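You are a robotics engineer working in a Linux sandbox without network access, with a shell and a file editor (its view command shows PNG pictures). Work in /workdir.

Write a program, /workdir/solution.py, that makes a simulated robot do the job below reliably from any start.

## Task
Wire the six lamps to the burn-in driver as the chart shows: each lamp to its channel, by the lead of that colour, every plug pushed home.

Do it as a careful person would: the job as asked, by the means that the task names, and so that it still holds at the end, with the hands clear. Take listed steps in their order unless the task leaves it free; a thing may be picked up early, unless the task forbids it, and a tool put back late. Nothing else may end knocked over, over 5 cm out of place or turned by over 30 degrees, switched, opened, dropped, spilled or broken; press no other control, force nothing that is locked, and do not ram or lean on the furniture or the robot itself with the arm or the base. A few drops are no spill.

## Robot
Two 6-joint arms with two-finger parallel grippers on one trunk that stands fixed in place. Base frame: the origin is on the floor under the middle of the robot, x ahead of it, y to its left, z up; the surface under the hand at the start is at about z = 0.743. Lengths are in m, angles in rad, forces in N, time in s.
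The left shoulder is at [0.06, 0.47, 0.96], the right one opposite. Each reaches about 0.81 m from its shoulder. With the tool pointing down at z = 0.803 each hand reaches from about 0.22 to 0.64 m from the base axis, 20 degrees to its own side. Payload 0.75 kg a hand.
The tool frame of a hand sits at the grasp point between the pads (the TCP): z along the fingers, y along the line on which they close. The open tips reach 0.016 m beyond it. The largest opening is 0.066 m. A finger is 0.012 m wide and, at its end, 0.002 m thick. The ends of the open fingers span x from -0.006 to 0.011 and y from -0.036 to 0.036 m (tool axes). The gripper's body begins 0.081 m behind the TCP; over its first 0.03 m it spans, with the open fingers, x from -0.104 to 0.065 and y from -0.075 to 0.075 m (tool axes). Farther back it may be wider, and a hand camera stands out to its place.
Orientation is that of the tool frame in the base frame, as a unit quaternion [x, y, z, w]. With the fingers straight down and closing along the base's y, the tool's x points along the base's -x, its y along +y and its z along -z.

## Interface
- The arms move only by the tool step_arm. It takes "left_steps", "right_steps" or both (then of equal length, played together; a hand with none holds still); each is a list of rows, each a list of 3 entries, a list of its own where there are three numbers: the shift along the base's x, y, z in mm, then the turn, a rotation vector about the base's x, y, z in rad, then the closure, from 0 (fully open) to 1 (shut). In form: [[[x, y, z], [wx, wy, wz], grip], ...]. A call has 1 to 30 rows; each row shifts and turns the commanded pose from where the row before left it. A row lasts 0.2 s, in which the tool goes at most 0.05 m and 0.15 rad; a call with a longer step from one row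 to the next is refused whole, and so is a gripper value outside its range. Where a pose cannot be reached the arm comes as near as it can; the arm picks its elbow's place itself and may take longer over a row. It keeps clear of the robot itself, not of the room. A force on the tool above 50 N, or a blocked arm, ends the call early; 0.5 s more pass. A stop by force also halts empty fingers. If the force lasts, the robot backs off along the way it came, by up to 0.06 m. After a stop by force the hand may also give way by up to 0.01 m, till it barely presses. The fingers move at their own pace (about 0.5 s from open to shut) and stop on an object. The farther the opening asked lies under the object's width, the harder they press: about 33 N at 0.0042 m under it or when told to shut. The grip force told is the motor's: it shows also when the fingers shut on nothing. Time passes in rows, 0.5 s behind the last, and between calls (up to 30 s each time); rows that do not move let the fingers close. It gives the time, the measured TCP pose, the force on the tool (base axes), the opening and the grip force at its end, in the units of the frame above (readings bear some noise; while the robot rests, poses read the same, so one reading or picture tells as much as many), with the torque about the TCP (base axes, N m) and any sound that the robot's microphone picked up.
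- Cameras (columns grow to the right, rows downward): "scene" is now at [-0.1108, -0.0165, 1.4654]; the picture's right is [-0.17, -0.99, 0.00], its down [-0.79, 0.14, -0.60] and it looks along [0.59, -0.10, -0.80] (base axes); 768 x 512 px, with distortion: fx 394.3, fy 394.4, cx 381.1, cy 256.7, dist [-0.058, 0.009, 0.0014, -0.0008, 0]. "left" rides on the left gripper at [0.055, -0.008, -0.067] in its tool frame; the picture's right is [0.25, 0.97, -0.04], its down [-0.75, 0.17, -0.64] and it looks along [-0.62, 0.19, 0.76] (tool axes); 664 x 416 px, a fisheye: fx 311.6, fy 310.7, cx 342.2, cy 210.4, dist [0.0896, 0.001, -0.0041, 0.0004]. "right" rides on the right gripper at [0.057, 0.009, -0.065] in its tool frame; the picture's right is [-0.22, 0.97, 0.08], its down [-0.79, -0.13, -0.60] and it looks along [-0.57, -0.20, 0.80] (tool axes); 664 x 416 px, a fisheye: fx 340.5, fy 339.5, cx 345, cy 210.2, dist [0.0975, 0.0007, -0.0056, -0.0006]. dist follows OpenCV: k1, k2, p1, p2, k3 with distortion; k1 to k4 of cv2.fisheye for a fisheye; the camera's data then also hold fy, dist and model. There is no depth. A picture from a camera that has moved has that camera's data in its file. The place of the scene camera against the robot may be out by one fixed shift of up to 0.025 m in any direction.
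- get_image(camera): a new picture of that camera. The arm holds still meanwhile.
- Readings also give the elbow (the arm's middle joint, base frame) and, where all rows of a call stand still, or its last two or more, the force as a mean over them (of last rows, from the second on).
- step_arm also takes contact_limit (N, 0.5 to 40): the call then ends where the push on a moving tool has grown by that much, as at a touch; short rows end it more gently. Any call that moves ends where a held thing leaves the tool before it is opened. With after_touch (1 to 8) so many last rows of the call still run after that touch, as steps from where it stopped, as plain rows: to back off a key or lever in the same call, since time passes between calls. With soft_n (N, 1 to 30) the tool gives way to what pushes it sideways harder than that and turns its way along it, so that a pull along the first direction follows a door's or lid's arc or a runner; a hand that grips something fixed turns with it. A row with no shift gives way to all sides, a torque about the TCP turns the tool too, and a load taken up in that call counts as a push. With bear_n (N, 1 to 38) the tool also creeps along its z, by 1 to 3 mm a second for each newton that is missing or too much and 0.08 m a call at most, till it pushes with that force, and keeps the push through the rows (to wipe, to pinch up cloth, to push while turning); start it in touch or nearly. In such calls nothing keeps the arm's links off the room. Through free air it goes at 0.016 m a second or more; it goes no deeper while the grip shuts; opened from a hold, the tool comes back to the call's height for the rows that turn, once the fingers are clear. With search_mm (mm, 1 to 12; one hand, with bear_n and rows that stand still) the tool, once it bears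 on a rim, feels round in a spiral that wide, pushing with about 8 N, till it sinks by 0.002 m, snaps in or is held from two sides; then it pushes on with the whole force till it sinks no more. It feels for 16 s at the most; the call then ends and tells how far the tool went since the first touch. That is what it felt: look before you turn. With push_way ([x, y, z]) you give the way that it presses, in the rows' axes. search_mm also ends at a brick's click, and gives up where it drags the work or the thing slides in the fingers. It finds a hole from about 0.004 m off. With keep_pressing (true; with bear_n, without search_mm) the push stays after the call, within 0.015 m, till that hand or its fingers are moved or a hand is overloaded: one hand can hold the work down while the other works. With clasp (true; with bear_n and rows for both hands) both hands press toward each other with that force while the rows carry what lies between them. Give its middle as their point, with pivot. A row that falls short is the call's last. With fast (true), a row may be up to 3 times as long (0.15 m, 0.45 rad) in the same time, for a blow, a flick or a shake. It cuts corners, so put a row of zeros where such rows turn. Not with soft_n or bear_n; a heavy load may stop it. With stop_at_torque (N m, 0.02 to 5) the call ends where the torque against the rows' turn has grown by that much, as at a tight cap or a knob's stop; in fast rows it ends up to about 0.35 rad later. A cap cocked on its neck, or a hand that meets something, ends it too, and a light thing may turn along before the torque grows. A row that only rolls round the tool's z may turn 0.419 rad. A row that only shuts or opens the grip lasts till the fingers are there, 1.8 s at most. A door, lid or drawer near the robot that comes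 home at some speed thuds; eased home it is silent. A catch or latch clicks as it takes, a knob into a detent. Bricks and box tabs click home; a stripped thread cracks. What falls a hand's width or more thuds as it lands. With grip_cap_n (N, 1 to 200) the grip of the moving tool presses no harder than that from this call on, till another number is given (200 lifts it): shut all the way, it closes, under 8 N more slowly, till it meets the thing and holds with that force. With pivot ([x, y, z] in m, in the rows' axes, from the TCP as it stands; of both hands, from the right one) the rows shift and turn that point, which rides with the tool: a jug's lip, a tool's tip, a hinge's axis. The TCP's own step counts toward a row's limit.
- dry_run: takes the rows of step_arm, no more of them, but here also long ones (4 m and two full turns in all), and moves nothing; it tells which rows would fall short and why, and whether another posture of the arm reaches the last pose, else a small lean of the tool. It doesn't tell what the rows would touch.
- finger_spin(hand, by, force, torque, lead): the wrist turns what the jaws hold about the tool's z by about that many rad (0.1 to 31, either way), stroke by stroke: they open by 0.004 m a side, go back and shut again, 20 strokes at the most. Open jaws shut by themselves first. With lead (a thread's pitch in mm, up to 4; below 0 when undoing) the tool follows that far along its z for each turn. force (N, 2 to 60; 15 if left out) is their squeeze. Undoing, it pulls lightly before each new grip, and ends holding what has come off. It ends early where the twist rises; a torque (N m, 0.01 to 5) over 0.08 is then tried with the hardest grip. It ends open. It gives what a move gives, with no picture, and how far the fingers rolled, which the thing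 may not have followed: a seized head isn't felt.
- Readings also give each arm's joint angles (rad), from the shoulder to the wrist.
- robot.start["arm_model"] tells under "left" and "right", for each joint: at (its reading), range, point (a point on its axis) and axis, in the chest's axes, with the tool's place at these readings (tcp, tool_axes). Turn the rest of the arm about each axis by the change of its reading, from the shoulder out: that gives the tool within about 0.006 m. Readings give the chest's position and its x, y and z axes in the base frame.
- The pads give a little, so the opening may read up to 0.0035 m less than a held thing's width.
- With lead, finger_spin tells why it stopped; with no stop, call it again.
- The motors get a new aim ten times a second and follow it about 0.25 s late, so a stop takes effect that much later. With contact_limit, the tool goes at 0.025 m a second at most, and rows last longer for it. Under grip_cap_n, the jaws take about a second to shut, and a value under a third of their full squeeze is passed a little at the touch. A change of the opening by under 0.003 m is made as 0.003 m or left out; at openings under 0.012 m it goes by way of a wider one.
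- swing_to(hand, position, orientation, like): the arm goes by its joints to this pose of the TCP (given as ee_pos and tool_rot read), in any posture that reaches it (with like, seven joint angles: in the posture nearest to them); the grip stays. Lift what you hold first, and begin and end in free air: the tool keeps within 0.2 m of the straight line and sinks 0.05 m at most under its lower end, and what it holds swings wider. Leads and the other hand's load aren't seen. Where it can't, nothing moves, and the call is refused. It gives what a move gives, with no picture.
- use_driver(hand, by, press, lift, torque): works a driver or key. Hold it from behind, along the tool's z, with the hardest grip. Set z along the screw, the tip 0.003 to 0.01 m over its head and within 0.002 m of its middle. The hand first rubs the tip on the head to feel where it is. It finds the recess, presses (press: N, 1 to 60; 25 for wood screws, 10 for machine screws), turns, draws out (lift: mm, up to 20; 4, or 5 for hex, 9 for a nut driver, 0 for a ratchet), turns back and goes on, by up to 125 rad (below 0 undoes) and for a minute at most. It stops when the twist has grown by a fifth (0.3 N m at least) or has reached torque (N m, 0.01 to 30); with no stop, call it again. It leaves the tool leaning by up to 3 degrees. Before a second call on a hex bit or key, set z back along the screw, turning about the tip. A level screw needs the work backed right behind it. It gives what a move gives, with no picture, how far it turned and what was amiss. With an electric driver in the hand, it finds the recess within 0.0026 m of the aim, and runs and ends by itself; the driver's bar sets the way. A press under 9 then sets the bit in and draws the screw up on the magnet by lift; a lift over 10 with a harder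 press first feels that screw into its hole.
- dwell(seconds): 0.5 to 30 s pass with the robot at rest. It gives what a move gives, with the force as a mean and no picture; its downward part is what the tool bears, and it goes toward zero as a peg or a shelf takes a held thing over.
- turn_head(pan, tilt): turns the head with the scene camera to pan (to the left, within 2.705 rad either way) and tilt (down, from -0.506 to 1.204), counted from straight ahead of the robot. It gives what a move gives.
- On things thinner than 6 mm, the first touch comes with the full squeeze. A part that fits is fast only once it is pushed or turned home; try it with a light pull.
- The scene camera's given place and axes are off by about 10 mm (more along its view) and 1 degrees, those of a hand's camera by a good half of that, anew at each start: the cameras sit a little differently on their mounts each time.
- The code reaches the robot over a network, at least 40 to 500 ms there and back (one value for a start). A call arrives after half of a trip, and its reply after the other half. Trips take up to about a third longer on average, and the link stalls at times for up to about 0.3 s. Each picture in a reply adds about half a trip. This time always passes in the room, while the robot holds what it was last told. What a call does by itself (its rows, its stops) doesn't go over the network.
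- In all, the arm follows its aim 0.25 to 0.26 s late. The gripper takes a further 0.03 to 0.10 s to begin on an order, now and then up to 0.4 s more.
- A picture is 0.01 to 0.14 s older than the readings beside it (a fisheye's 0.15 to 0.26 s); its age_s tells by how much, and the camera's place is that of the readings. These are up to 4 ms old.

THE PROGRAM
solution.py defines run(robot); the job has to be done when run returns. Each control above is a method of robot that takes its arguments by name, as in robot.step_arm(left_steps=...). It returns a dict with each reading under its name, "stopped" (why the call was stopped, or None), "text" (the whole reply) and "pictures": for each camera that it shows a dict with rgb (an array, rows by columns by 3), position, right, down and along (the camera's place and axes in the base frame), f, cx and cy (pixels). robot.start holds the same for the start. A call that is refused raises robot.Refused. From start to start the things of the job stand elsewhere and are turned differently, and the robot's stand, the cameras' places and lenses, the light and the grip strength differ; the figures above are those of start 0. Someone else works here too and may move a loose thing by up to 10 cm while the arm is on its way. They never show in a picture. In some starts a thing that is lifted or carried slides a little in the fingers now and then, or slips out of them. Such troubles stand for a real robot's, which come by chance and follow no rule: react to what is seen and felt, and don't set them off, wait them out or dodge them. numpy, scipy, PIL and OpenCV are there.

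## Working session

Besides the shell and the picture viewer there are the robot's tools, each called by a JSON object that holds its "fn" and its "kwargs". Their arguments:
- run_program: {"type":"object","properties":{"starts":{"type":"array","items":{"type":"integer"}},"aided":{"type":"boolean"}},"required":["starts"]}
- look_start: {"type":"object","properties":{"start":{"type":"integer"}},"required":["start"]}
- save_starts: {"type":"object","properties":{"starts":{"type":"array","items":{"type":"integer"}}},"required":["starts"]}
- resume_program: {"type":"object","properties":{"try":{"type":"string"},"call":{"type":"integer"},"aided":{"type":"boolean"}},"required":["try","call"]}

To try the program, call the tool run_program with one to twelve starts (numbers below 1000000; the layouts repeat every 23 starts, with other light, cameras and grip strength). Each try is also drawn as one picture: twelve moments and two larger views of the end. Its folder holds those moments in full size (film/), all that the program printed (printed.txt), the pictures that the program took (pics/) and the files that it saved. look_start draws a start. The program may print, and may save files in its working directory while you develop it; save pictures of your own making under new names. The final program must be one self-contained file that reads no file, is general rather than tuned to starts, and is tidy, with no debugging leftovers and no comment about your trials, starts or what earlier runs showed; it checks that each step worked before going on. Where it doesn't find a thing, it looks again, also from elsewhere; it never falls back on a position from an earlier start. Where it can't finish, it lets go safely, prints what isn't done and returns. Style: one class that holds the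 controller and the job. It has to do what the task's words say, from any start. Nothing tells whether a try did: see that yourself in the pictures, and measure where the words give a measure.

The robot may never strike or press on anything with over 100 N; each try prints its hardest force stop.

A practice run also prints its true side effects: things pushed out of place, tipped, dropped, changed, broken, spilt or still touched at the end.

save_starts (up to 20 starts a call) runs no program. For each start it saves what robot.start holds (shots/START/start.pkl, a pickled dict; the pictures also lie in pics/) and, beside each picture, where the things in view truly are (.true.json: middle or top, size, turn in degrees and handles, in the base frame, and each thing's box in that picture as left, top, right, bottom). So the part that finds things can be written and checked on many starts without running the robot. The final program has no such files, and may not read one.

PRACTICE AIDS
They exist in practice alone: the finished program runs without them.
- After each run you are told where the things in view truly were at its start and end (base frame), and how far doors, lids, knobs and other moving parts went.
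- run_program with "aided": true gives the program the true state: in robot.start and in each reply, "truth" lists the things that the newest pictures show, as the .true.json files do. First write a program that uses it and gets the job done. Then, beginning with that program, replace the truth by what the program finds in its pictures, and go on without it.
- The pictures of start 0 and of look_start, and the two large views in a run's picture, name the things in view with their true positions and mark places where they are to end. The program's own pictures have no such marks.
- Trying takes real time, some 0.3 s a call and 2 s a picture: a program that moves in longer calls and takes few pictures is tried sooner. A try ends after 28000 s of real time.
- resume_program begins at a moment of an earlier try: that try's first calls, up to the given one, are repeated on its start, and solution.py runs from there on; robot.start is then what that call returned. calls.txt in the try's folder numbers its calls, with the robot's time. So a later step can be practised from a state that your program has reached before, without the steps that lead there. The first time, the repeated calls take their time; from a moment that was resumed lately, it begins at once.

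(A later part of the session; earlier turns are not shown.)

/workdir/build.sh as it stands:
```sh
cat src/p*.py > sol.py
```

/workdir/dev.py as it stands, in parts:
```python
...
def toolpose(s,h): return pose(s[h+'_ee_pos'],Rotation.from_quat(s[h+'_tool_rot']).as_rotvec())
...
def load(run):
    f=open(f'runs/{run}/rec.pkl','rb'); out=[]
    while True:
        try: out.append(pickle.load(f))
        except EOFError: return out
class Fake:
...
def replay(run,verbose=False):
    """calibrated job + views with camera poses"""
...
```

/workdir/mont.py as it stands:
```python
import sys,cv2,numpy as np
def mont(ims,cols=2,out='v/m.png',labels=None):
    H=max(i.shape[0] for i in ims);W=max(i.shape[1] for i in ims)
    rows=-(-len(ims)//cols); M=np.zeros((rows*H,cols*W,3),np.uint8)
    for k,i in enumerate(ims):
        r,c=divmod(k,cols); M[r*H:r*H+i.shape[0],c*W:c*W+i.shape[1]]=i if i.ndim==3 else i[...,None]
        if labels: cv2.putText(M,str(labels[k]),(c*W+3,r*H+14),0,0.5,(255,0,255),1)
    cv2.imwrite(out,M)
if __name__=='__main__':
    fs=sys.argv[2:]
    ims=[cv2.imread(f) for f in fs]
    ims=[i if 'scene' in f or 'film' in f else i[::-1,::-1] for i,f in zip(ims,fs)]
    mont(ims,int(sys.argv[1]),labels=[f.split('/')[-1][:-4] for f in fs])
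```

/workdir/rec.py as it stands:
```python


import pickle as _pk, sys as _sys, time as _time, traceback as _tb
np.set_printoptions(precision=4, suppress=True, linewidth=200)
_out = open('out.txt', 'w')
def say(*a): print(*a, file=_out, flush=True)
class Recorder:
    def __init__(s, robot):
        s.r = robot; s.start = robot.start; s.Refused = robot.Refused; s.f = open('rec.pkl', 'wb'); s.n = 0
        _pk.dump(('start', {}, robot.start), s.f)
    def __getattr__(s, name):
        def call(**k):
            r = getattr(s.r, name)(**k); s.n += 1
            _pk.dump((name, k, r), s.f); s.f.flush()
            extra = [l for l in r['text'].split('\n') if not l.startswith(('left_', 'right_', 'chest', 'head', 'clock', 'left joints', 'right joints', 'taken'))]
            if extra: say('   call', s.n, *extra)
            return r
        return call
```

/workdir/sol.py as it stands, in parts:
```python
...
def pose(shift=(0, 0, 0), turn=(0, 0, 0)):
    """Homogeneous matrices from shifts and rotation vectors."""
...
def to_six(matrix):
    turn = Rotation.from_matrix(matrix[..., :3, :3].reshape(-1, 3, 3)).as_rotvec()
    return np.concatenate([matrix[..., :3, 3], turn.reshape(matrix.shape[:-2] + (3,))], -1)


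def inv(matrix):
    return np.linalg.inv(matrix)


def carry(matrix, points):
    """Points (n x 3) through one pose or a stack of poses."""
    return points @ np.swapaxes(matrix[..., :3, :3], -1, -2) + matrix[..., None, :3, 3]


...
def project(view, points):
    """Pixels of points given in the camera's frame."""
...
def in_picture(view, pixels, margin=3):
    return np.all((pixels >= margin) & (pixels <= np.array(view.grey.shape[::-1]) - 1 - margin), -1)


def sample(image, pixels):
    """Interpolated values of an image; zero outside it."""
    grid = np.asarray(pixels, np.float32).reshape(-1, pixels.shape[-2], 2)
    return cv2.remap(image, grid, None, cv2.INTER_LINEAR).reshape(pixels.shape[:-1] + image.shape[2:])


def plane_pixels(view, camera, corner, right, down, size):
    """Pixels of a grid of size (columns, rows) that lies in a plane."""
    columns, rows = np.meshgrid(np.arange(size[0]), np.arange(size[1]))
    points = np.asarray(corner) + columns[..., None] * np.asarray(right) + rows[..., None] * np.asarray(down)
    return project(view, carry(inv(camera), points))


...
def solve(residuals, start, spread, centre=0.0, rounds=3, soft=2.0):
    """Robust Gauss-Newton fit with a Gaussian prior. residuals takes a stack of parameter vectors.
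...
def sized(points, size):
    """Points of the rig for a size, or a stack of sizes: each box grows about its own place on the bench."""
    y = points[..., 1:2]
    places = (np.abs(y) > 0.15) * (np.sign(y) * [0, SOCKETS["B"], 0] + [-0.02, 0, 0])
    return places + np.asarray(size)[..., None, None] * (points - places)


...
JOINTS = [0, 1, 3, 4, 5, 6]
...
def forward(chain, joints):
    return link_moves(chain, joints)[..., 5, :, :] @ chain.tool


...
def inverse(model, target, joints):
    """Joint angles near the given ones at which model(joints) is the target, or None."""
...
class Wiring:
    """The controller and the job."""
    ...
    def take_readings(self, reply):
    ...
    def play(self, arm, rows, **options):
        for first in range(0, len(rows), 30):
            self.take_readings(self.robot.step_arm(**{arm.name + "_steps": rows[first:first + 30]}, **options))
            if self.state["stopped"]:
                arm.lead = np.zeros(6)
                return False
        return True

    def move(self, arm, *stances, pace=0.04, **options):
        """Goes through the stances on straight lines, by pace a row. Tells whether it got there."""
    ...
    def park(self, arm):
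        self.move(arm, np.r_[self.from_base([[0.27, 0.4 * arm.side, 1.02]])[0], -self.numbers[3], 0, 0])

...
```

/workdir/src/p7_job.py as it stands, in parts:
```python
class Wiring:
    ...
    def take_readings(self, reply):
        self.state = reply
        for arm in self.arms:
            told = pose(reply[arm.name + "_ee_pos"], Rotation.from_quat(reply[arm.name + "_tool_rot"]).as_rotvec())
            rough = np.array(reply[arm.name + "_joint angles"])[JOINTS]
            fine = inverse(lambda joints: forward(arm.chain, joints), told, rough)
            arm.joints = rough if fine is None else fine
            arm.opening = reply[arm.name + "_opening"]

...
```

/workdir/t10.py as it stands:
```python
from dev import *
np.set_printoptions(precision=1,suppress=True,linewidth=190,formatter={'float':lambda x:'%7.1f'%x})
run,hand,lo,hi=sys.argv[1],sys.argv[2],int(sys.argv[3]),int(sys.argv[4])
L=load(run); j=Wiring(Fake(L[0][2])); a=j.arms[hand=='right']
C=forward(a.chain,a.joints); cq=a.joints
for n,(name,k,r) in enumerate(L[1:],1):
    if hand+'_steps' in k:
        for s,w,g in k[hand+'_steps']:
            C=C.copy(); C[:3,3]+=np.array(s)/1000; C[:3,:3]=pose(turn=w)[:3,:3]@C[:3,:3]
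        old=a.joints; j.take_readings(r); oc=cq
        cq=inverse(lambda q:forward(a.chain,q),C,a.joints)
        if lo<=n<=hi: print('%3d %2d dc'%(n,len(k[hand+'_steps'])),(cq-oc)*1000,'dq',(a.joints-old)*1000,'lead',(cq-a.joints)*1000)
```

```bash
cd /workdir; grep -c None runs/007*/out.txt | tr '\n' ' '; echo; grep -h miss runs/007*/out.txt | python3 -c "
import sys,numpy as np
a=np.array([[float(x) for x in l.split('[')[1].strip(']\n ').split()] for l in sys.stdin]); print(np.percentile(a,[50,75,90,100],axis=0).round(1))"; grep -h call runs/007*/out.txt | cut -c1-200 | sed 's/call [0-9]*//' | sort | uniq -c | sort -rn | head; cat runs/007_start22/out.txt | cut -c1-170; du -sh runs; df -h . | tail -1; python3 - <<'EOF'
import cv2,glob
from mont import mont
ims=[cv2.imread(sorted(glob.glob(f'runs/007_start{s}/pics/*scene.png'))[-1])[130:380,130:640] for s in (13,15,16,18,21,22)]
mont(ims,2)
EOF
```

```text
runs/007_start1/out.txt:1 runs/007_start12/out.txt:1 runs/007_start13/out.txt:0 runs/007_start14/out.txt:0 runs/007_start15/out.txt:1 runs/007_start16/out.txt:0 runs/007_start17/out.txt:1 runs/007_start18/out.txt:1 runs/007_start19/out.txt:1 runs/007_start20/out.txt:2 runs/007_start21/out.txt:2 runs/007_start22/out.txt:0 
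[[ 4.2  1.5  1.5]
 [ 5.1  2.   2.1]
 [ 6.7  2.8  2.7]
 [10.3  3.7  3.9]]
13 look left [-0.1304  0.0017  0.1303  0.0522 -0.006   0.3524] (252, 1.0, array([-24.3,   3. ,   4.5,  -2.8,  44.1, -43.5])) 0.9652
15 look left [-0.0998  0.1264  0.0816  0.0015 -0.0182  0.3007] (110, 1.0, array([-0.6,  0.2,  0.7, -6.1, -3.5, -8.2])) 0.9632
17 look left [-0.0848 -0.0967  0.063   0.     -0.2848  0.4604] (228, 1.0, array([  0.7,  -0.9,   1.6, -11.3,  -4.2,   2.8])) 0.9637
19 look left [-0.161  -0.0537  0.0708 -0.9106 -0.0118  0.4376] (185, 1.0, array([ 0.7, -3.2, -0.2, -1.1,  7.5, 17.1])) 0.9634
21 look left [-0.2019  0.0558  0.0923  0.6082  0.0359  0.3289] (169, 0.99, array([ 2.5, -1. ,  2. , -9.7,  2.1, -5.1])) 0.9635
miss [5.4405 2.3647 1.5921]
25 look left [-0.2445  0.0902  0.2006 -0.0071 -0.0025 -0.2128] (220, 1.0, array([ -0.4,   0.1,  -1.5,   7.8, -10.5,  -0.9])) 0.9634
miss [4.1959 2.7407 0.8101]
29 look left [-0.2491 -0.0869  0.2007 -0.0076  0.0037 -0.2009] (289, 1.0, array([-0.4, -0.4, -0.9,  1.6,  0.3,  5.6])) 0.9633
miss [10.3349  2.7999  1.6923]
33 look left [-0.2111  0.1261  0.1001 -1.5114  0.0144  0.0977] (45, 1.0, array([ 0.5, -0.4,  0.3,  3.6,  0. ,  2.8])) 0.9633
miss [4.8965 0.4446 1.8691]
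37 look left [-0.1301  0.12    0.1035 -1.5002 -0.0054  0.1062] (75, 1.0, array([ 0.5,  3.6,  0.6, -0.8, -2.7, -7.4])) 0.9635
47 look right [-0.1405 -0.294   0.1348 -0.004   0.0328  0.4066] (198, 1.0, array([  5.5,  -1.5,  -6.1, -50.2,   9. ,  40.4])) 0.9635
49 look right [-0.1029 -0.3008  0.0776  0.0037 -0.0022  0.301 ] (106, 1.0, array([-0. , -0.1, -0. , -4. , -1.9,  1.7])) 0.9635
51 look right [-0.0853 -0.2216  0.0672 -0.0075  0.2963  0.4467] (246, 1.0, array([ 0.4, -1. , -0.1, -3.1, -0.6, -0.7])) 0.9633
53 look right [-0.1598 -0.2724  0.0694  0.9059  0.0075  0.4338] (158, 1.0, array([  2. ,  -1. ,   0.2,  -0.1,  -9.2, -11.4])) 0.9633
55 look right [-0.1986 -0.3008  0.0955 -0.6025 -0.0218  0.3359] (46, 1.0, array([-0.3,  0. ,  1. , -6.8, -0.9,  4.1])) 0.9633
miss [5.2535 0.5349 0.2726]
59 look right [-0.2672 -0.4279  0.2007  0.0012  0.0085 -0.1978] (63, 1.0, array([ 0.6,  0. , -0.8, -0.7,  7.1,  0.8])) 0.9633
miss [4.6153 1.5075 2.0427]
63 look right [-0.2617 -0.2487  0.1971 -0.0014 -0.0062 -0.2096] (182, 1.0, array([ 0.3, -0.7,  0.5,  5.1, -1.7, -3.4])) 0.9632
miss [2.9653 1.9678 2.4151]
67 look right [-0.233  -0.2945  0.0993  1.494  -0.0006  0.0852] (67, 1.0, array([-0.1, -1. , -0.3,  6.8, -3.9, -2.4])) 0.9632
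miss [3.6242 0.9855 1.5105]
71 look right [-0.1506 -0.2928  0.1021  1.4985  0.0051  0.1033] (106, 1.0, array([-0.8,  2.7, -0.2,  5.7,  5.4,  3. ])) 0.9632
[0.5495 0.1801 0.7478 0.0424 0.9632]
836M	runs
/dev/vda        252G  2.6G   79G   4% /
```

View /workdir/v/m.png

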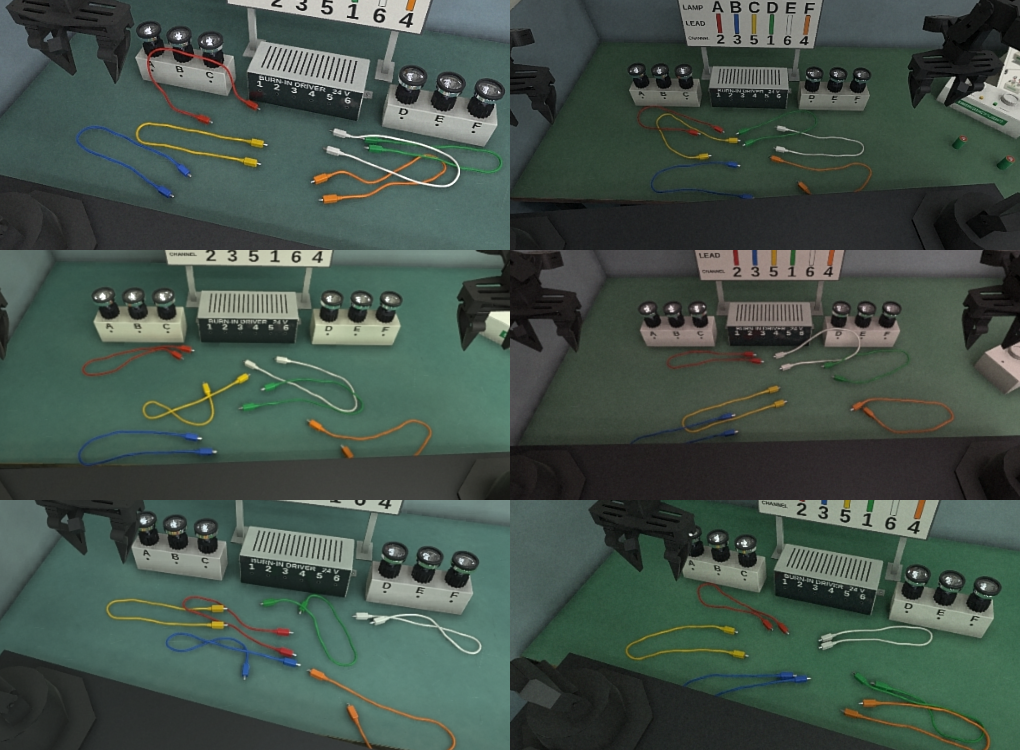

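```bash
cd /workdir && python3 t10.py 007_start22 left 1 37 | cut -c1-165; cat > t14.py <<'EOF'
from dev import *
import matplotlib; matplotlib.use('Agg'); import matplotlib.pyplot as plt
EOF
python3 t14.py
```

```text
  1 10 dc [  164.5  -457.4   357.4    -5.1    79.6   167.2] dq [  165.2  -443.7   341.4   -10.3    82.7   166.1] lead [   -0.7   -13.7    16.0     5.2    -3.1     1.
  5 12 dc [  463.7   652.7  -320.6    96.8  -248.7   472.3] dq [  466.4   623.9  -285.4    85.1  -257.1   480.3] lead [   -3.4    15.1   -19.1    16.9     5.3    -6.
  6  2 dc [    0.0     0.0    -0.0    -0.0     0.0     0.0] dq [    1.8     4.3    -7.1     0.1     2.6     3.9] lead [   -5.2    10.8   -12.0    16.8     2.6   -10.
  8  2 dc [    0.0     0.0    -0.0     0.0    -0.0    -0.0] dq [   -1.3     2.3     0.5     1.5    -1.4    -0.0] lead [   -3.8     8.5   -12.5    15.3     4.0   -10.
 10  2 dc [   -0.0     0.0    -0.0     0.0     0.0    -0.0] dq [    0.0     0.8    -1.3     1.4     2.0    -2.4] lead [   -3.9     7.7   -11.2    13.9     2.0    -8.
 12 10 dc [   37.4   145.5   -26.5  -434.3  -404.2   258.8] dq [   34.2   145.7   -23.5  -436.9  -399.3   260.3] lead [   -0.6     7.5   -14.2    16.5    -2.9   -10.
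 14 10 dc [ -331.3   -44.8   275.9   116.2  -259.4  -411.7] dq [ -328.3   -46.9   261.7   119.2  -264.4  -407.7] lead [   -3.6     9.5    -0.0    13.4     2.0   -13.
 16 12 dc [  354.3   326.4  -454.2  -121.5  -121.6   517.5] dq [  348.3   328.2  -429.8  -131.1  -122.4   523.7] lead [    2.3     7.7   -24.5    23.1     2.9   -20.
 18 13 dc [  -24.5  -245.6   331.0   455.1   -46.4 -1359.5] dq [  -26.9  -210.8   308.4   497.4   -45.7 -1398.8] lead [    4.7   -27.1    -1.9   -19.3     2.2    19.
 20 18 dc [   70.3  -117.4    70.8  -490.9   513.6  1915.7] dq [   82.9  -119.2    73.0  -525.9   527.7  1937.7] lead [   -7.9   -25.2    -4.1    15.7   -11.9    -2.
 22 12 dc [ -266.8  -180.5  -131.4   548.5   471.0 -1144.8] dq [ -271.8  -218.4  -123.0   553.6   454.1 -1139.1] lead [   -2.9    12.6   -12.4    10.6     5.1    -8.
 23  3 dc [   15.3   -48.7    34.7   -28.1   -18.3    -2.0] dq [    6.8   -18.6    19.2   -21.7   -10.9    -4.3] lead [    5.5   -17.5     3.0     4.2    -2.3    -6.
 24  3 dc [    3.1    37.4     3.0    -0.3     2.8    12.8] dq [    8.1     8.7     1.9    -5.5     3.0     9.1] lead [    0.4    11.3     4.2     9.4    -2.6    -2.
 26 11 dc [  306.5   404.6  -602.2    35.6   127.8   331.7] dq [  305.9   410.3  -586.7    32.2   123.1   331.1] lead [    1.0     5.5   -11.3    12.7     2.1    -2.
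 27  3 dc [   -3.5   -38.8    -6.3     1.1     5.9   -12.2] dq [    1.0    -1.6    -2.8    -0.5     1.7    -2.4] lead [   -3.5   -31.7   -14.8    14.3     6.3   -11.
 28  3 dc [   -4.2    -4.3    -2.2     1.3     3.7     1.8] dq [   -3.0    -4.4    -4.0     1.9     5.7    -4.1] lead [   -4.8   -31.6   -13.0    13.8     4.3    -6.
 30 18 dc [ -400.4  -364.8   914.8   -59.1  -671.1 -1958.0] dq [ -415.2  -379.9   892.5   -25.7  -647.6 -1986.3] lead [   10.0   -16.5     9.3   -19.6   -19.3    22.
 31  4 dc [   23.6    43.9    29.1   -48.4   -67.7    58.2] dq [   15.5    15.8    30.6   -38.1   -68.1    46.9] lead [   18.1    11.7     7.7   -30.0   -18.9    33.
 32  3 dc [    2.4   -40.3   -12.4    -2.8    -1.6   -11.4] dq [    7.0   -12.4     1.0   -11.0    -7.1    -3.8] lead [   13.5   -16.2    -5.7   -21.8   -13.4    25.
 34  8 dc [ -118.1   226.5  -285.8    20.5   115.5  -103.7] dq [ -111.0   202.0  -281.4    17.1   108.4   -99.5] lead [    6.4     8.3   -10.0   -18.4    -6.2    21.
 35  3 dc [    1.9   -41.3    -4.6   -13.2     0.3    12.2] dq [    1.8    -5.0    -7.7   -11.1     4.9    14.9] lead [    6.4   -28.0    -6.9   -20.4   -10.9    19.
 36  3 dc [   -3.0    -3.5    16.9    11.1   -12.9   -23.2] dq [   -2.8    -2.0    -2.2     6.1    -1.9   -19.1] lead [    6.2   -29.5    12.2   -15.4   -21.9    14.Traceback (most recent call last):
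  File "/workdir/t14.py", line 2, in <module>
    import matplotlib; matplotlib.use('Agg'); import matplotlib.pyplot as plt
    ^^^^^^^^^^^^^^^^^
ModuleNotFoundError: No module named 'matplotlib'
```

```bash
cd /workdir && cat > e.py <<'EOF'
def run(robot):
    np.set_printoptions(formatter={'float':lambda x:'%6.1f'%x})
    R=Recorder(robot); j=Wiring(R)
    j.numbers[:5]=[0.55,0,0.75,0,1]
    a=j.arms[0]; j.park(j.arms[1])
    j.move(a,[-0.1,0.15,0.1,0,0,0.35])
    q0=a.joints.copy(); c=q0+a.lead; c0=c.copy()
    def go(d,rest=0):
        nonlocal c
        A,B=forward(a.chain,c),forward(a.chain,c+d); c=c+d
        j.play(a,[[((B-A)[:3,3]*1000).tolist(),to_six(B@inv(A))[3:].tolist(),0]]+[[[0,0,0],[0,0,0],0]]*rest)
        say('%6.1f'%j.state['clock'],(c-c0)*1000,(a.joints-q0)*1000,np.array(j.state['left_contact_force']))
    say(a.lead*1000)
    for k in range(4): go(np.zeros(6))
    amp=np.array([10,32,18,10,12,14])/1000*np.sign(a.lead+1e-9)
    for k in range(3): go(amp/6)
    for k in range(12): go(-amp/6)
    for k in range(2): go(np.zeros(6))
    for k in range(12): go(amp/6)
    for s in (-1,1):
        go(2*s*amp)
        for k in range(3): go(np.zeros(6))
    j.take_readings(R.dwell(seconds=10)); go(np.zeros(6))
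EOF
cat sol.py rec.py e.py > solution.py
```

```text
(no output)
```

{"fn": "run_program", "kwargs": {"starts": [22]}}

```text
start 22: the program ran to its end; ended at 69 s after 45 calls; force stops 0; side effects: none; picture: runs/008_start22/film.png
truly, at the start (base frame, m): red lead middle [0.478, 0.395, 0.739]; red plug middle [0.437, 0.284, 0.742], turned -108.0 degrees; red plug middle [0.437, 0.244, 0.742], turned -136.0 degrees; blue lead middle [0.254, 0.305, 0.739]; blue plug middle [0.314, 0.162, 0.742], turned 112.0 degrees; blue plug middle [0.314, 0.194, 0.742], turned -60.0 degrees; yellow lead middle [0.321, 0.473, 0.739]; yellow plug middle [0.334, 0.316, 0.742], turned 58.0 degrees; yellow plug middle [0.392, 0.365, 0.742], turned -55.0 degrees; green lead middle [0.325, -0.114, 0.74]; green plug middle [0.351, -0.006, 0.742], turned -30.0 degrees; green plug middle [0.355, 0.04, 0.742], turned 121.0 degrees; white lead middle [0.493, 0.009, 0.739]; white plug middle [0.42, 0.131, 0.742], turned 105.0 degrees; white plug middle [0.442, 0.137, 0.742], turned -101.0 degrees; orange lead middle [0.296, -0.114, 0.74]
truly, at the end (base frame, m): red lead middle [0.478, 0.395, 0.739]; red plug middle [0.437, 0.284, 0.742], turned -108.0 degrees; red plug middle [0.437, 0.244, 0.742], turned -136.0 degrees; blue lead middle [0.254, 0.305, 0.739]; blue plug middle [0.314, 0.162, 0.742], turned 112.0 degrees; blue plug middle [0.314, 0.194, 0.742], turned -60.0 degrees; yellow lead middle [0.321, 0.473, 0.739]; yellow plug middle [0.334, 0.316, 0.742], turned 58.0 degrees; yellow plug middle [0.392, 0.365, 0.742], turned -55.0 degrees; green lead middle [0.325, -0.114, 0.74]; green plug middle [0.351, -0.006, 0.742], turned -30.0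 degrees; green plug middle [0.355, 0.04, 0.742], turned 121.0 degrees; white lead middle [0.493, 0.009, 0.739]; white plug middle [0.42, 0.131, 0.742], turned 105.0 degrees; white plug middle [0.442, 0.137, 0.742], turned -101.0 degrees; orange lead middle [0.296, -0.114, 0.74]
```

```bash
cd /workdir && cat runs/008_start22/out.txt
```

```text
[   2.7   17.0   -6.5   -3.0   -4.0    5.0]
   9.2 [   0.0    0.0    0.0    0.0    0.0    0.0] [  -0.2    0.2   -0.4    0.1    0.1   -0.2] [ -11.4   12.1    2.7]
  10.4 [   0.0    0.0    0.0    0.0    0.0    0.0] [  -0.2    0.2   -0.4    0.1    0.1   -0.2] [ -10.9   12.5    2.6]
  11.6 [   0.0    0.0    0.0    0.0    0.0    0.0] [  -0.2    0.2   -0.4    0.1    0.1   -0.2] [ -11.1   12.4    2.6]
  12.8 [   0.0    0.0    0.0    0.0    0.0    0.0] [  -0.2    0.2   -0.4    0.1    0.1   -0.2] [ -11.4   13.0    2.6]
  14.0 [   1.7    5.3   -3.0   -1.7   -2.0    2.3] [   0.9    7.0   -4.5   -1.0   -2.0    2.2] [ -11.6   12.3    1.8]
  15.2 [   3.3   10.7   -6.0   -3.3   -4.0    4.7] [   1.5   10.1   -5.7   -1.7   -3.7    3.7] [ -12.0   13.1    1.5]
  16.4 [   5.0   16.0   -9.0   -5.0   -6.0    7.0] [   2.8   14.1   -8.2   -2.5   -4.8    5.8] [ -11.7   12.0    2.0]
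  17.5 [   3.3   10.7   -6.0   -3.3   -4.0    4.7] [   2.9   14.5   -8.4   -2.6   -4.8    6.0] [  -4.8    6.1    0.6]
  18.7 [   1.7    5.3   -3.0   -1.7   -2.0    2.3] [   2.9   14.5   -8.4   -2.6   -4.8    6.0] [  -7.3    5.7    0.2]
  19.9 [   0.0    0.0    0.0    0.0    0.0    0.0] [   2.9   14.5   -8.4   -2.6   -4.8    6.0] [   3.2   -2.3    1.3]
  21.1 [  -1.7   -5.3    3.0    1.7    2.0   -2.3] [   2.4   14.2   -7.9   -2.1   -5.8    1.3] [   3.2   -5.6    0.2]
  22.3 [  -3.3  -10.7    6.0    3.3    4.0   -4.7] [   1.1   15.2   -9.7   -0.5   -3.0   -3.5] [   7.6   -8.8   -1.9]
  23.5 [  -5.0  -16.0    9.0    5.0    6.0   -7.0] [  -1.5   14.9   -8.2    0.5   -2.2   -6.7] [  10.1  -11.0   -3.3]
  24.6 [  -6.7  -21.3   12.0    6.7    8.0   -9.3] [  -2.0   15.0   -3.1    1.0   -1.6   -6.9] [  10.8  -11.6   -5.2]
  25.8 [  -8.3  -26.7   15.0    8.3   10.0  -11.7] [  -4.0   12.5    0.8    1.8   -0.8   -9.3] [  12.6  -14.2   -4.1]
  27.0 [ -10.0  -32.0   18.0   10.0   12.0  -14.0] [  -7.1    6.9    3.2    5.7   -1.1   -9.1] [  13.1  -13.2   -6.0]
  28.2 [ -11.7  -37.3   21.0   11.7   14.0  -16.3] [  -8.0    2.1    3.4    7.2    2.9  -12.2] [  13.8  -14.8   -6.0]
  29.4 [ -13.3  -42.7   24.0   13.3   16.0  -18.7] [  -9.4   -4.0    7.6    7.9    4.7  -12.4] [  13.0  -13.6   -5.3]
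  30.6 [ -15.0  -48.0   27.0   15.0   18.0  -21.0] [  -9.5   -9.2   12.4    6.8    6.3  -14.2] [  13.5  -14.0   -5.5]
  31.8 [ -15.0  -48.0   27.0   15.0   18.0  -21.0] [  -9.5   -9.6   13.1    6.7    6.1  -14.0] [  11.9  -13.0   -5.9]
  33.0 [ -15.0  -48.0   27.0   15.0   18.0  -21.0] [  -9.5   -9.6   13.1    6.7    6.1  -14.0] [  11.1  -12.4   -5.4]
  34.1 [ -13.3  -42.7   24.0   13.3   16.0  -18.7] [ -10.3   -9.4   12.5   12.9    6.7  -18.7] [  10.2  -11.0   -4.9]
  35.3 [ -11.7  -37.3   21.0   11.7   14.0  -16.3] [ -10.2   -9.3   12.3   12.7    7.2  -16.6] [   4.4   -4.8   -3.2]
  36.5 [ -10.0  -32.0   18.0   10.0   12.0  -14.0] [ -10.2   -9.0   11.5   12.8    7.7  -16.8] [   0.5   -0.3   -1.2]
  37.6 [  -8.3  -26.7   15.0    8.3   10.0  -11.7] [ -10.7  -10.4   14.3   10.8    1.0  -12.8] [   1.5   -0.7   -1.4]
  38.9 [  -6.7  -21.3   12.0    6.7    8.0   -9.3] [  -9.5  -10.1   14.4    9.5   -1.4   -8.4] [  -5.0    6.5   -0.3]
  40.1 [  -5.0  -16.0    9.0    5.0    6.0   -7.0] [  -7.9   -9.8   13.5    7.3   -1.8   -7.5] [  -5.8    7.7    0.7]
  41.3 [  -3.3  -10.7    6.0    3.3    4.0   -4.7] [  -6.6   -9.9   10.0    8.2   -2.3   -5.1] [ -11.4   12.1    1.2]
  42.5 [  -1.7   -5.3    3.0    1.7    2.0   -2.3] [  -3.5   -6.4    5.8    2.2   -1.8   -2.6] [ -11.6   14.1    2.1]
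  43.7 [   0.0    0.0    0.0    0.0    0.0    0.0] [  -2.4   -1.7    3.4    1.2   -3.6   -0.4] [ -11.8   12.6    1.9]
  44.9 [   1.7    5.3   -3.0   -1.7   -2.0    2.3] [  -2.6    4.6   -2.4    3.6   -3.4   -4.0] [ -11.3   13.8    2.0]
  46.1 [   3.3   10.7   -6.0   -3.3   -4.0    4.7] [  -1.4   11.1   -6.4    1.1   -3.7   -0.9] [ -12.9   12.6    2.6]
  47.3 [   5.0   16.0   -9.0   -5.0   -6.0    7.0] [   2.6   15.3   -9.6   -0.3   -3.2    6.1] [ -11.5   13.7    2.4]
  48.5 [ -15.0  -48.0   27.0   15.0   18.0  -21.0] [ -12.2  -10.0   12.8   12.9    3.5  -22.2] [  11.9  -12.9   -4.9]
  49.6 [ -15.0  -48.0   27.0   15.0   18.0  -21.0] [ -12.8  -10.9   14.3   15.0    3.9  -24.1] [  13.6  -13.9   -5.1]
  50.8 [ -15.0  -48.0   27.0   15.0   18.0  -21.0] [ -12.8  -10.9   14.3   15.0    3.9  -24.1] [  12.6  -13.2   -5.5]
  52.0 [ -15.0  -48.0   27.0   15.0   18.0  -21.0] [ -12.8  -10.9   14.3   15.0    3.9  -24.1] [  12.8  -14.3   -5.1]
  53.2 [   5.0   16.0   -9.0   -5.0   -6.0    7.0] [   1.2    7.3    0.4   -0.8   -9.1    0.0] [ -12.0   12.6    1.7]
  54.4 [   5.0   16.0   -9.0   -5.0   -6.0    7.0] [   2.5   10.3   -2.0   -3.3  -10.6    1.1] [ -11.4   14.0    2.1]
  55.6 [   5.0   16.0   -9.0   -5.0   -6.0    7.0] [   2.6   10.5   -2.4   -3.3  -10.5    1.2] [ -12.9   12.6    1.9]
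  56.8 [   5.0   16.0   -9.0   -5.0   -6.0    7.0] [   2.6   10.5   -2.4   -3.3  -10.5    1.2] [ -11.4   13.4    2.0]
  68.9 [   5.0   16.0   -9.0   -5.0   -6.0    7.0] [   2.6   10.3   -2.5   -3.2  -10.2    1.0] [ -11.0   13.1    2.4]
```

```bash
cd /workdir && cat > t14.py <<'EOF'
from dev import *
np.set_printoptions(formatter={'float':lambda x:'%5.1f'%x})
L=load('008_start22'); j=Wiring(Fake(L[0][2])); a=j.arms[0]
q0=None
for n,(name,k,r) in list(enumerate(L))[2:]:
    q=np.array(r['left_joint angles'])[JOINTS]; T=toolpose(r,'left')
    if q0 is None: q0=q;T0=T
    F=forward(a.chain,q)
    if n>4 and n<44: print(n,(q-q0)*1000,(T-T0)[:3,3]*1000,(T-F)[:3,3]*1000,to_six(T@inv(F))[3:]*1000)
print(r['left_joint angles'],r['left_tool_rot'])
EOF
python3 t14.py
```

```text
5 [  0.0   0.0   0.0   0.0   0.0   0.0] [  0.1   0.0   0.0] [ -0.4   0.1  -0.6] [  1.8   0.8   0.1]
6 [  0.0   0.0   0.0   0.0   0.0   0.0] [  0.1   0.0   0.0] [ -0.4   0.1  -0.6] [  1.8   0.8   0.1]
7 [  2.0   8.0  -5.0  -2.0   0.0   2.0] [  0.6  -1.2  -2.0] [ -0.1   0.1  -0.2] [ -0.9  -0.1   1.2]
8 [  2.0  12.0  -7.0  -2.0  -1.0   4.0] [  0.7  -1.7  -3.1] [ -0.3  -0.1   0.0] [ -0.9  -0.9  -0.4]
9 [  3.0  15.0  -8.0  -2.0  -3.0   6.0] [  0.8  -2.6  -4.3] [ -0.1  -0.2  -0.0] [ -0.0  -1.2  -0.7]
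10 [  3.0  15.0 -10.0  -2.0  -3.0   6.0] [  0.8  -2.7  -4.4] [ -0.5   0.2  -0.7] [  1.4   0.2  -0.7]
11 [  3.0  15.0 -10.0  -2.0  -3.0   6.0] [  0.8  -2.7  -4.4] [ -0.5   0.2  -0.7] [  1.4   0.2  -0.7]
12 [  3.0  15.0 -10.0  -2.0  -3.0   6.0] [  0.8  -2.7  -4.4] [ -0.5   0.2  -0.7] [  1.4   0.2  -0.7]
13 [  3.0  15.0 -10.0  -4.0  -3.0   0.0] [  0.9  -2.6  -4.4] [ -0.7   0.1  -0.8] [ -1.1   1.3   2.1]
14 [  2.0  15.0 -10.0  -2.0  -3.0  -3.0] [  1.2  -2.1  -4.5] [ -0.5   0.4  -0.8] [  1.4   2.0   1.3]
15 [  0.0  15.0  -8.0   0.0  -1.0  -7.0] [  1.5  -0.7  -4.9] [  0.1   0.3  -0.5] [  0.2   0.2   1.8]
16 [ -2.0  15.0  -5.0   2.0   0.0  -8.0] [  0.3   0.8  -6.5] [ -0.6   0.3  -1.1] [  2.1   0.6   0.1]
17 [ -4.0  14.0   0.0   2.0   2.0  -8.0] [  0.0   2.4  -6.5] [ -0.2  -0.3   0.0] [ -0.3  -1.3  -2.1]
18 [ -7.0   8.0   2.0   5.0   2.0  -8.0] [  0.4   3.4  -4.6] [ -0.4  -0.3  -0.3] [ -0.6  -0.4  -1.4]
19 [ -7.0   3.0   4.0   5.0   6.0 -12.0] [  0.4   4.0  -2.5] [  0.1  -0.4   0.0] [ -3.0  -0.6   1.2]
20 [ -9.0  -2.0   6.0   7.0   7.0 -14.0] [  0.0   5.3  -0.8] [ -0.5  -0.0  -0.0] [ -1.4  -0.3   1.8]
21 [ -9.0  -9.0  13.0   7.0   9.0 -15.0] [ -0.8   6.5   0.3] [  0.1  -0.3  -0.2] [ -1.0  -1.4   0.5]
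22 [ -9.0  -9.0  13.0   7.0   9.0 -15.0] [ -0.9   6.6   0.3] [  0.0  -0.2  -0.2] [ -1.0  -1.4   0.5]
23 [ -9.0  -9.0  13.0   7.0   9.0 -15.0] [ -0.9   6.6   0.3] [  0.0  -0.2  -0.2] [ -1.0  -1.4   0.5]
24 [ -9.0  -9.0  13.0  12.0   9.0 -17.0] [ -1.3   6.4   0.1] [  0.2  -0.0  -0.2] [ -0.6  -0.5  -0.4]
25 [ -9.0  -9.0  13.0  12.0   9.0 -17.0] [ -1.3   6.4   0.1] [  0.2  -0.0  -0.2] [ -0.9  -0.5   1.5]
26 [ -9.0  -9.0  13.0  12.0   9.0 -15.0] [ -1.2   6.3   0.2] [  0.3  -0.1  -0.1] [ -0.3  -0.5  -0.4]
27 [ -9.0  -9.0  13.0  10.0   6.0 -12.0] [ -0.7   6.1   0.3] [  0.3   0.0  -0.2] [ -2.4  -1.5  -0.1]
28 [ -9.0  -9.0  13.0  10.0   4.0  -8.0] [ -0.7   5.4   0.3] [  0.1  -0.4  -0.3] [ -1.8  -2.3  -1.6]
29 [ -7.0  -9.0  13.0   9.0   0.0  -7.0] [ -0.7   4.7   0.5] [  0.2   0.3  -0.2] [  1.4  -1.5  -0.9]
30 [ -5.0  -9.0   9.0   7.0   0.0  -3.0] [ -0.3   3.2   1.6] [ -0.0   0.4  -0.4] [  0.0   0.3  -0.4]
31 [ -2.0  -6.0   6.0   2.0   0.0  -3.0] [  0.1   1.8   1.4] [  0.2   0.2  -0.3] [ -0.3  -0.5   1.5]
32 [ -2.0   0.0   0.0   2.0   0.0  -1.0] [  0.3   0.9  -0.1] [ -0.6   0.3  -0.6] [  0.3  -0.5  -0.4]
33 [ -2.0   5.0  -3.0   2.0  -1.0  -1.0] [  1.0  -0.1  -1.6] [ -0.3  -0.1  -0.6] [  0.0   0.6  -2.0]
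34 [  0.0  12.0  -7.0   0.0  -3.0   0.0] [  1.4  -0.9  -3.5] [ -0.2   0.5  -0.3] [  0.6   0.8   1.0]
35 [  3.0  17.0 -10.0  -2.0  -3.0   6.0] [  0.7  -2.7  -4.6] [ -0.5   0.0   0.1] [ -0.4   0.7   1.3]
36 [-12.0 -11.0  13.0  14.0   4.0 -22.0] [ -0.4   6.6   0.4] [ -0.3   0.2  -1.0] [  2.7   0.4  -0.6]
37 [-12.0 -11.0  14.0  14.0   4.0 -22.0] [ -0.8   7.0   0.3] [ -0.4   0.3  -0.8] [  2.0   1.7  -0.6]
38 [-12.0 -11.0  14.0  14.0   4.0 -22.0] [ -0.8   7.0   0.3] [ -0.4   0.3  -0.8] [  2.0   1.7  -0.6]
39 [-12.0 -11.0  14.0  14.0   4.0 -22.0] [ -0.8   7.0   0.3] [ -0.4   0.3  -0.8] [  2.0   1.7  -0.6]
40 [  2.0   8.0   0.0  -4.0  -7.0   0.0] [  0.0  -1.3  -3.4] [ -0.4  -0.2  -0.4] [ -2.1   1.4   1.9]
41 [  3.0  12.0  -3.0  -4.0  -7.0   2.0] [  0.4  -2.2  -4.0] [ -0.1  -0.3   0.1] [ -1.8  -1.2  -1.0]
42 [  3.0  12.0  -3.0  -4.0  -7.0   2.0] [  0.4  -2.3  -4.0] [ -0.1  -0.4   0.1] [ -1.8  -1.2  -1.0]
43 [  3.0  12.0  -3.0  -4.0  -7.0   2.0] [  0.4  -2.3  -4.0] [ -0.1  -0.4   0.1] [ -1.8  -1.2  -1.0]
[0.792, 0.501, 0.0, 1.611, -0.353, 0.827, 1.0] [0.003, 0.985, 0.009, 0.173]
```

```bash
cd /workdir && python3 - <<'EOF'
p='src/p7_job.py'; s=open(p).read()
old=s[s.index("            fine = inverse(lambda joints: forward"):s.index("            arm.opening = reply")]
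s=s.replace(old,'''            arm.joints = solve(lambda joints: to_six(inv(told) @ forward(arm.chain, joints)) / READING_NOISE,
                               rough, np.full(6, 0.0006), rough, rounds=1, soft=1e3)[0]
''')
open(p,'w').write(s)
open('src/p0_head.py','a').write("READING_NOISE = np.repeat([0.00005, 0.0012], 3)\n")
EOF
sh build.sh; cat > t12.py <<'EOF'
from dev import *
for run in sys.argv[1:]:
    t=time.time(); L,j,V,S=replay(run); print(run,round(time.time()-t),j.numbers[:5])
    for v in V+S: v.rgb=v.rgb.astype(np.uint8); v.grey=None; v.state=None
    for v in V: v.hidden=v.hidden.astype(np.uint8)
    pickle.dump((j.numbers,V,S,[a.mount for a in j.arms]),open(f'runs/{run}/views.pkl','wb'))
EOF
cat >> dev.py <<'EOF'
def cached(run):
    n,V,S,M=pickle.load(open(f'runs/{run}/views.pkl','rb'))
    for v in V+S:
        v.rgb=v.rgb.astype(np.float32); v.grey=cv2.GaussianBlur(v.rgb.mean(2),(0,0),0.6)
    for v in V: v.hidden=v.hidden.astype(np.float32)
    for v in S: v.camera=inv(pose(n[:3],[0,0,n[3]]))@v.told; v.hidden=np.zeros_like(v.grey)
    return n,V,S,M
RUNS=['006_start3','006_start8']+[f'007_start{s}' for s in (1,12,13,14,15,16,17,18,19,20,21,22)]
EOF
rm v_006*; export OMP_NUM_THREADS=1 OPENBLAS_NUM_THREADS=1; (cd runs; ls -d 006* 007*) | xargs -P 2 -n 7 python3 t12.py
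cat > t15.py <<'EOF'
from dev import *
ims=[];lab=[]
for run in RUNS:
    n,V,S,M=cached(run)
    for hand in ('left','right'):
        W=[v for v in V if v.hand==hand]
        P=sized(np.array([[0,s*y,0.018] for s in (1,-1) for y in np.linspace(.18,.37,30)]),n[4]); wh=[]
        H=np.zeros((180,180))
        for v in W:
            px=project(v,carry(inv(v.camera),P)); ok=in_picture(v,px)&(sample(v.hidden,px)<.5)
            if ok.sum()>10: wh.append(np.median(sample(v.rgb,px)[ok],0))
        wh=np.array(wh); w=np.median(wh/wh[:,1:2],0)
        if run in RUNS[2:6]: print(run,hand,w,(wh/wh[:,1:2]).std(0),wh[:,1].round())
        for v in W:
            px=plane_pixels(v,v.camera,[-0.01,0.45,0.005],[0,-.0015,0],[-.0015,0,0],(600,220)); ok=in_picture(v,px)&(sample(v.hidden,px)<.5)
            c=np.log(sample(cv2.GaussianBlur(v.rgb,(0,0),.7),px)[ok]/w+10)
            H+=np.histogram2d(c[:,2]-c[:,1],c[:,0]-c[:,1],180,[[-2.25,1.35],[-1.8,1.8]])[0]
        im=cv2.applyColorMap(np.uint8(np.clip(np.log1p(H)*40,0,255)),cv2.COLORMAP_INFERNO)
        for k in (-2,-1,0,1): im[int((k+2.25)*50),::4]=200; im[::4,int((k+1.8)*50)%180]=200 if k>-2 else 0
        im[0]=255;im[:,0]=255
        ims.append(im); lab.append(run[9:]+hand[0])
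mont(ims,7,labels=lab)
EOF
python3 t15.py
```

```text
007_start16 18 [ 0.552 -0.022  0.761 -0.048  0.957]
007_start17 18 [0.56  0.106 0.761 0.119 1.014]
007_start18 17 [ 0.537  0.003  0.749 -0.013  0.951]
007_start19 17 [0.511 0.023 0.749 0.052 1.008]
007_start20 16 [0.57  0.107 0.745 0.063 0.928]
007_start21 18 [0.559 0.152 0.743 0.089 0.951]
007_start22 18 [0.55  0.18  0.748 0.042 0.963]
006_start3 18 [ 0.561 -0.001  0.754 -0.058  0.972]
006_start8 17 [0.548 0.194 0.752 0.085 0.928]
007_start1 19 [0.568 0.076 0.758 0.006 1.027]
007_start12 17 [0.51  0.087 0.754 0.107 0.999]
007_start13 18 [ 0.516  0.136  0.758 -0.028  0.932]
007_start14 19 [ 0.558  0.092  0.749 -0.075  0.948]
007_start15 19 [ 0.558 -0.037  0.745 -0.099  0.968]
007_start1 left [1.035 1.    0.921] [0.007 0.    0.007] [152. 144. 195. 174. 138. 150. 168. 184.]
007_start1 right [0.998 1.    0.847] [0.002 0.    0.002] [173. 159. 164. 180. 163. 167. 157. 168.]
007_start12 left [1.041 1.    0.845] [0.013 0.    0.008] [117. 141. 178. 156. 145. 166. 180. 198.]
007_start12 right [0.964 1.    0.861] [0.005 0.    0.006] [117. 109. 111. 114. 111. 134. 106. 128.]
007_start13 left [0.974 1.    0.883] [0.011 0.    0.008] [155. 125. 175. 194. 154. 166. 199. 198.]
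007_start13 right [0.982 1.    0.879] [0.006 0.    0.003] [158. 163. 150. 162. 142. 168. 161. 146. 167.]
007_start14 left [0.936 1.    0.923] [0.01  0.    0.006] [152. 137. 207. 193. 138. 156. 198. 190.]
007_start14 right [1.042 1.    0.915] [0.007 0.    0.006] [175. 164. 181. 166. 184. 177. 180.]
```

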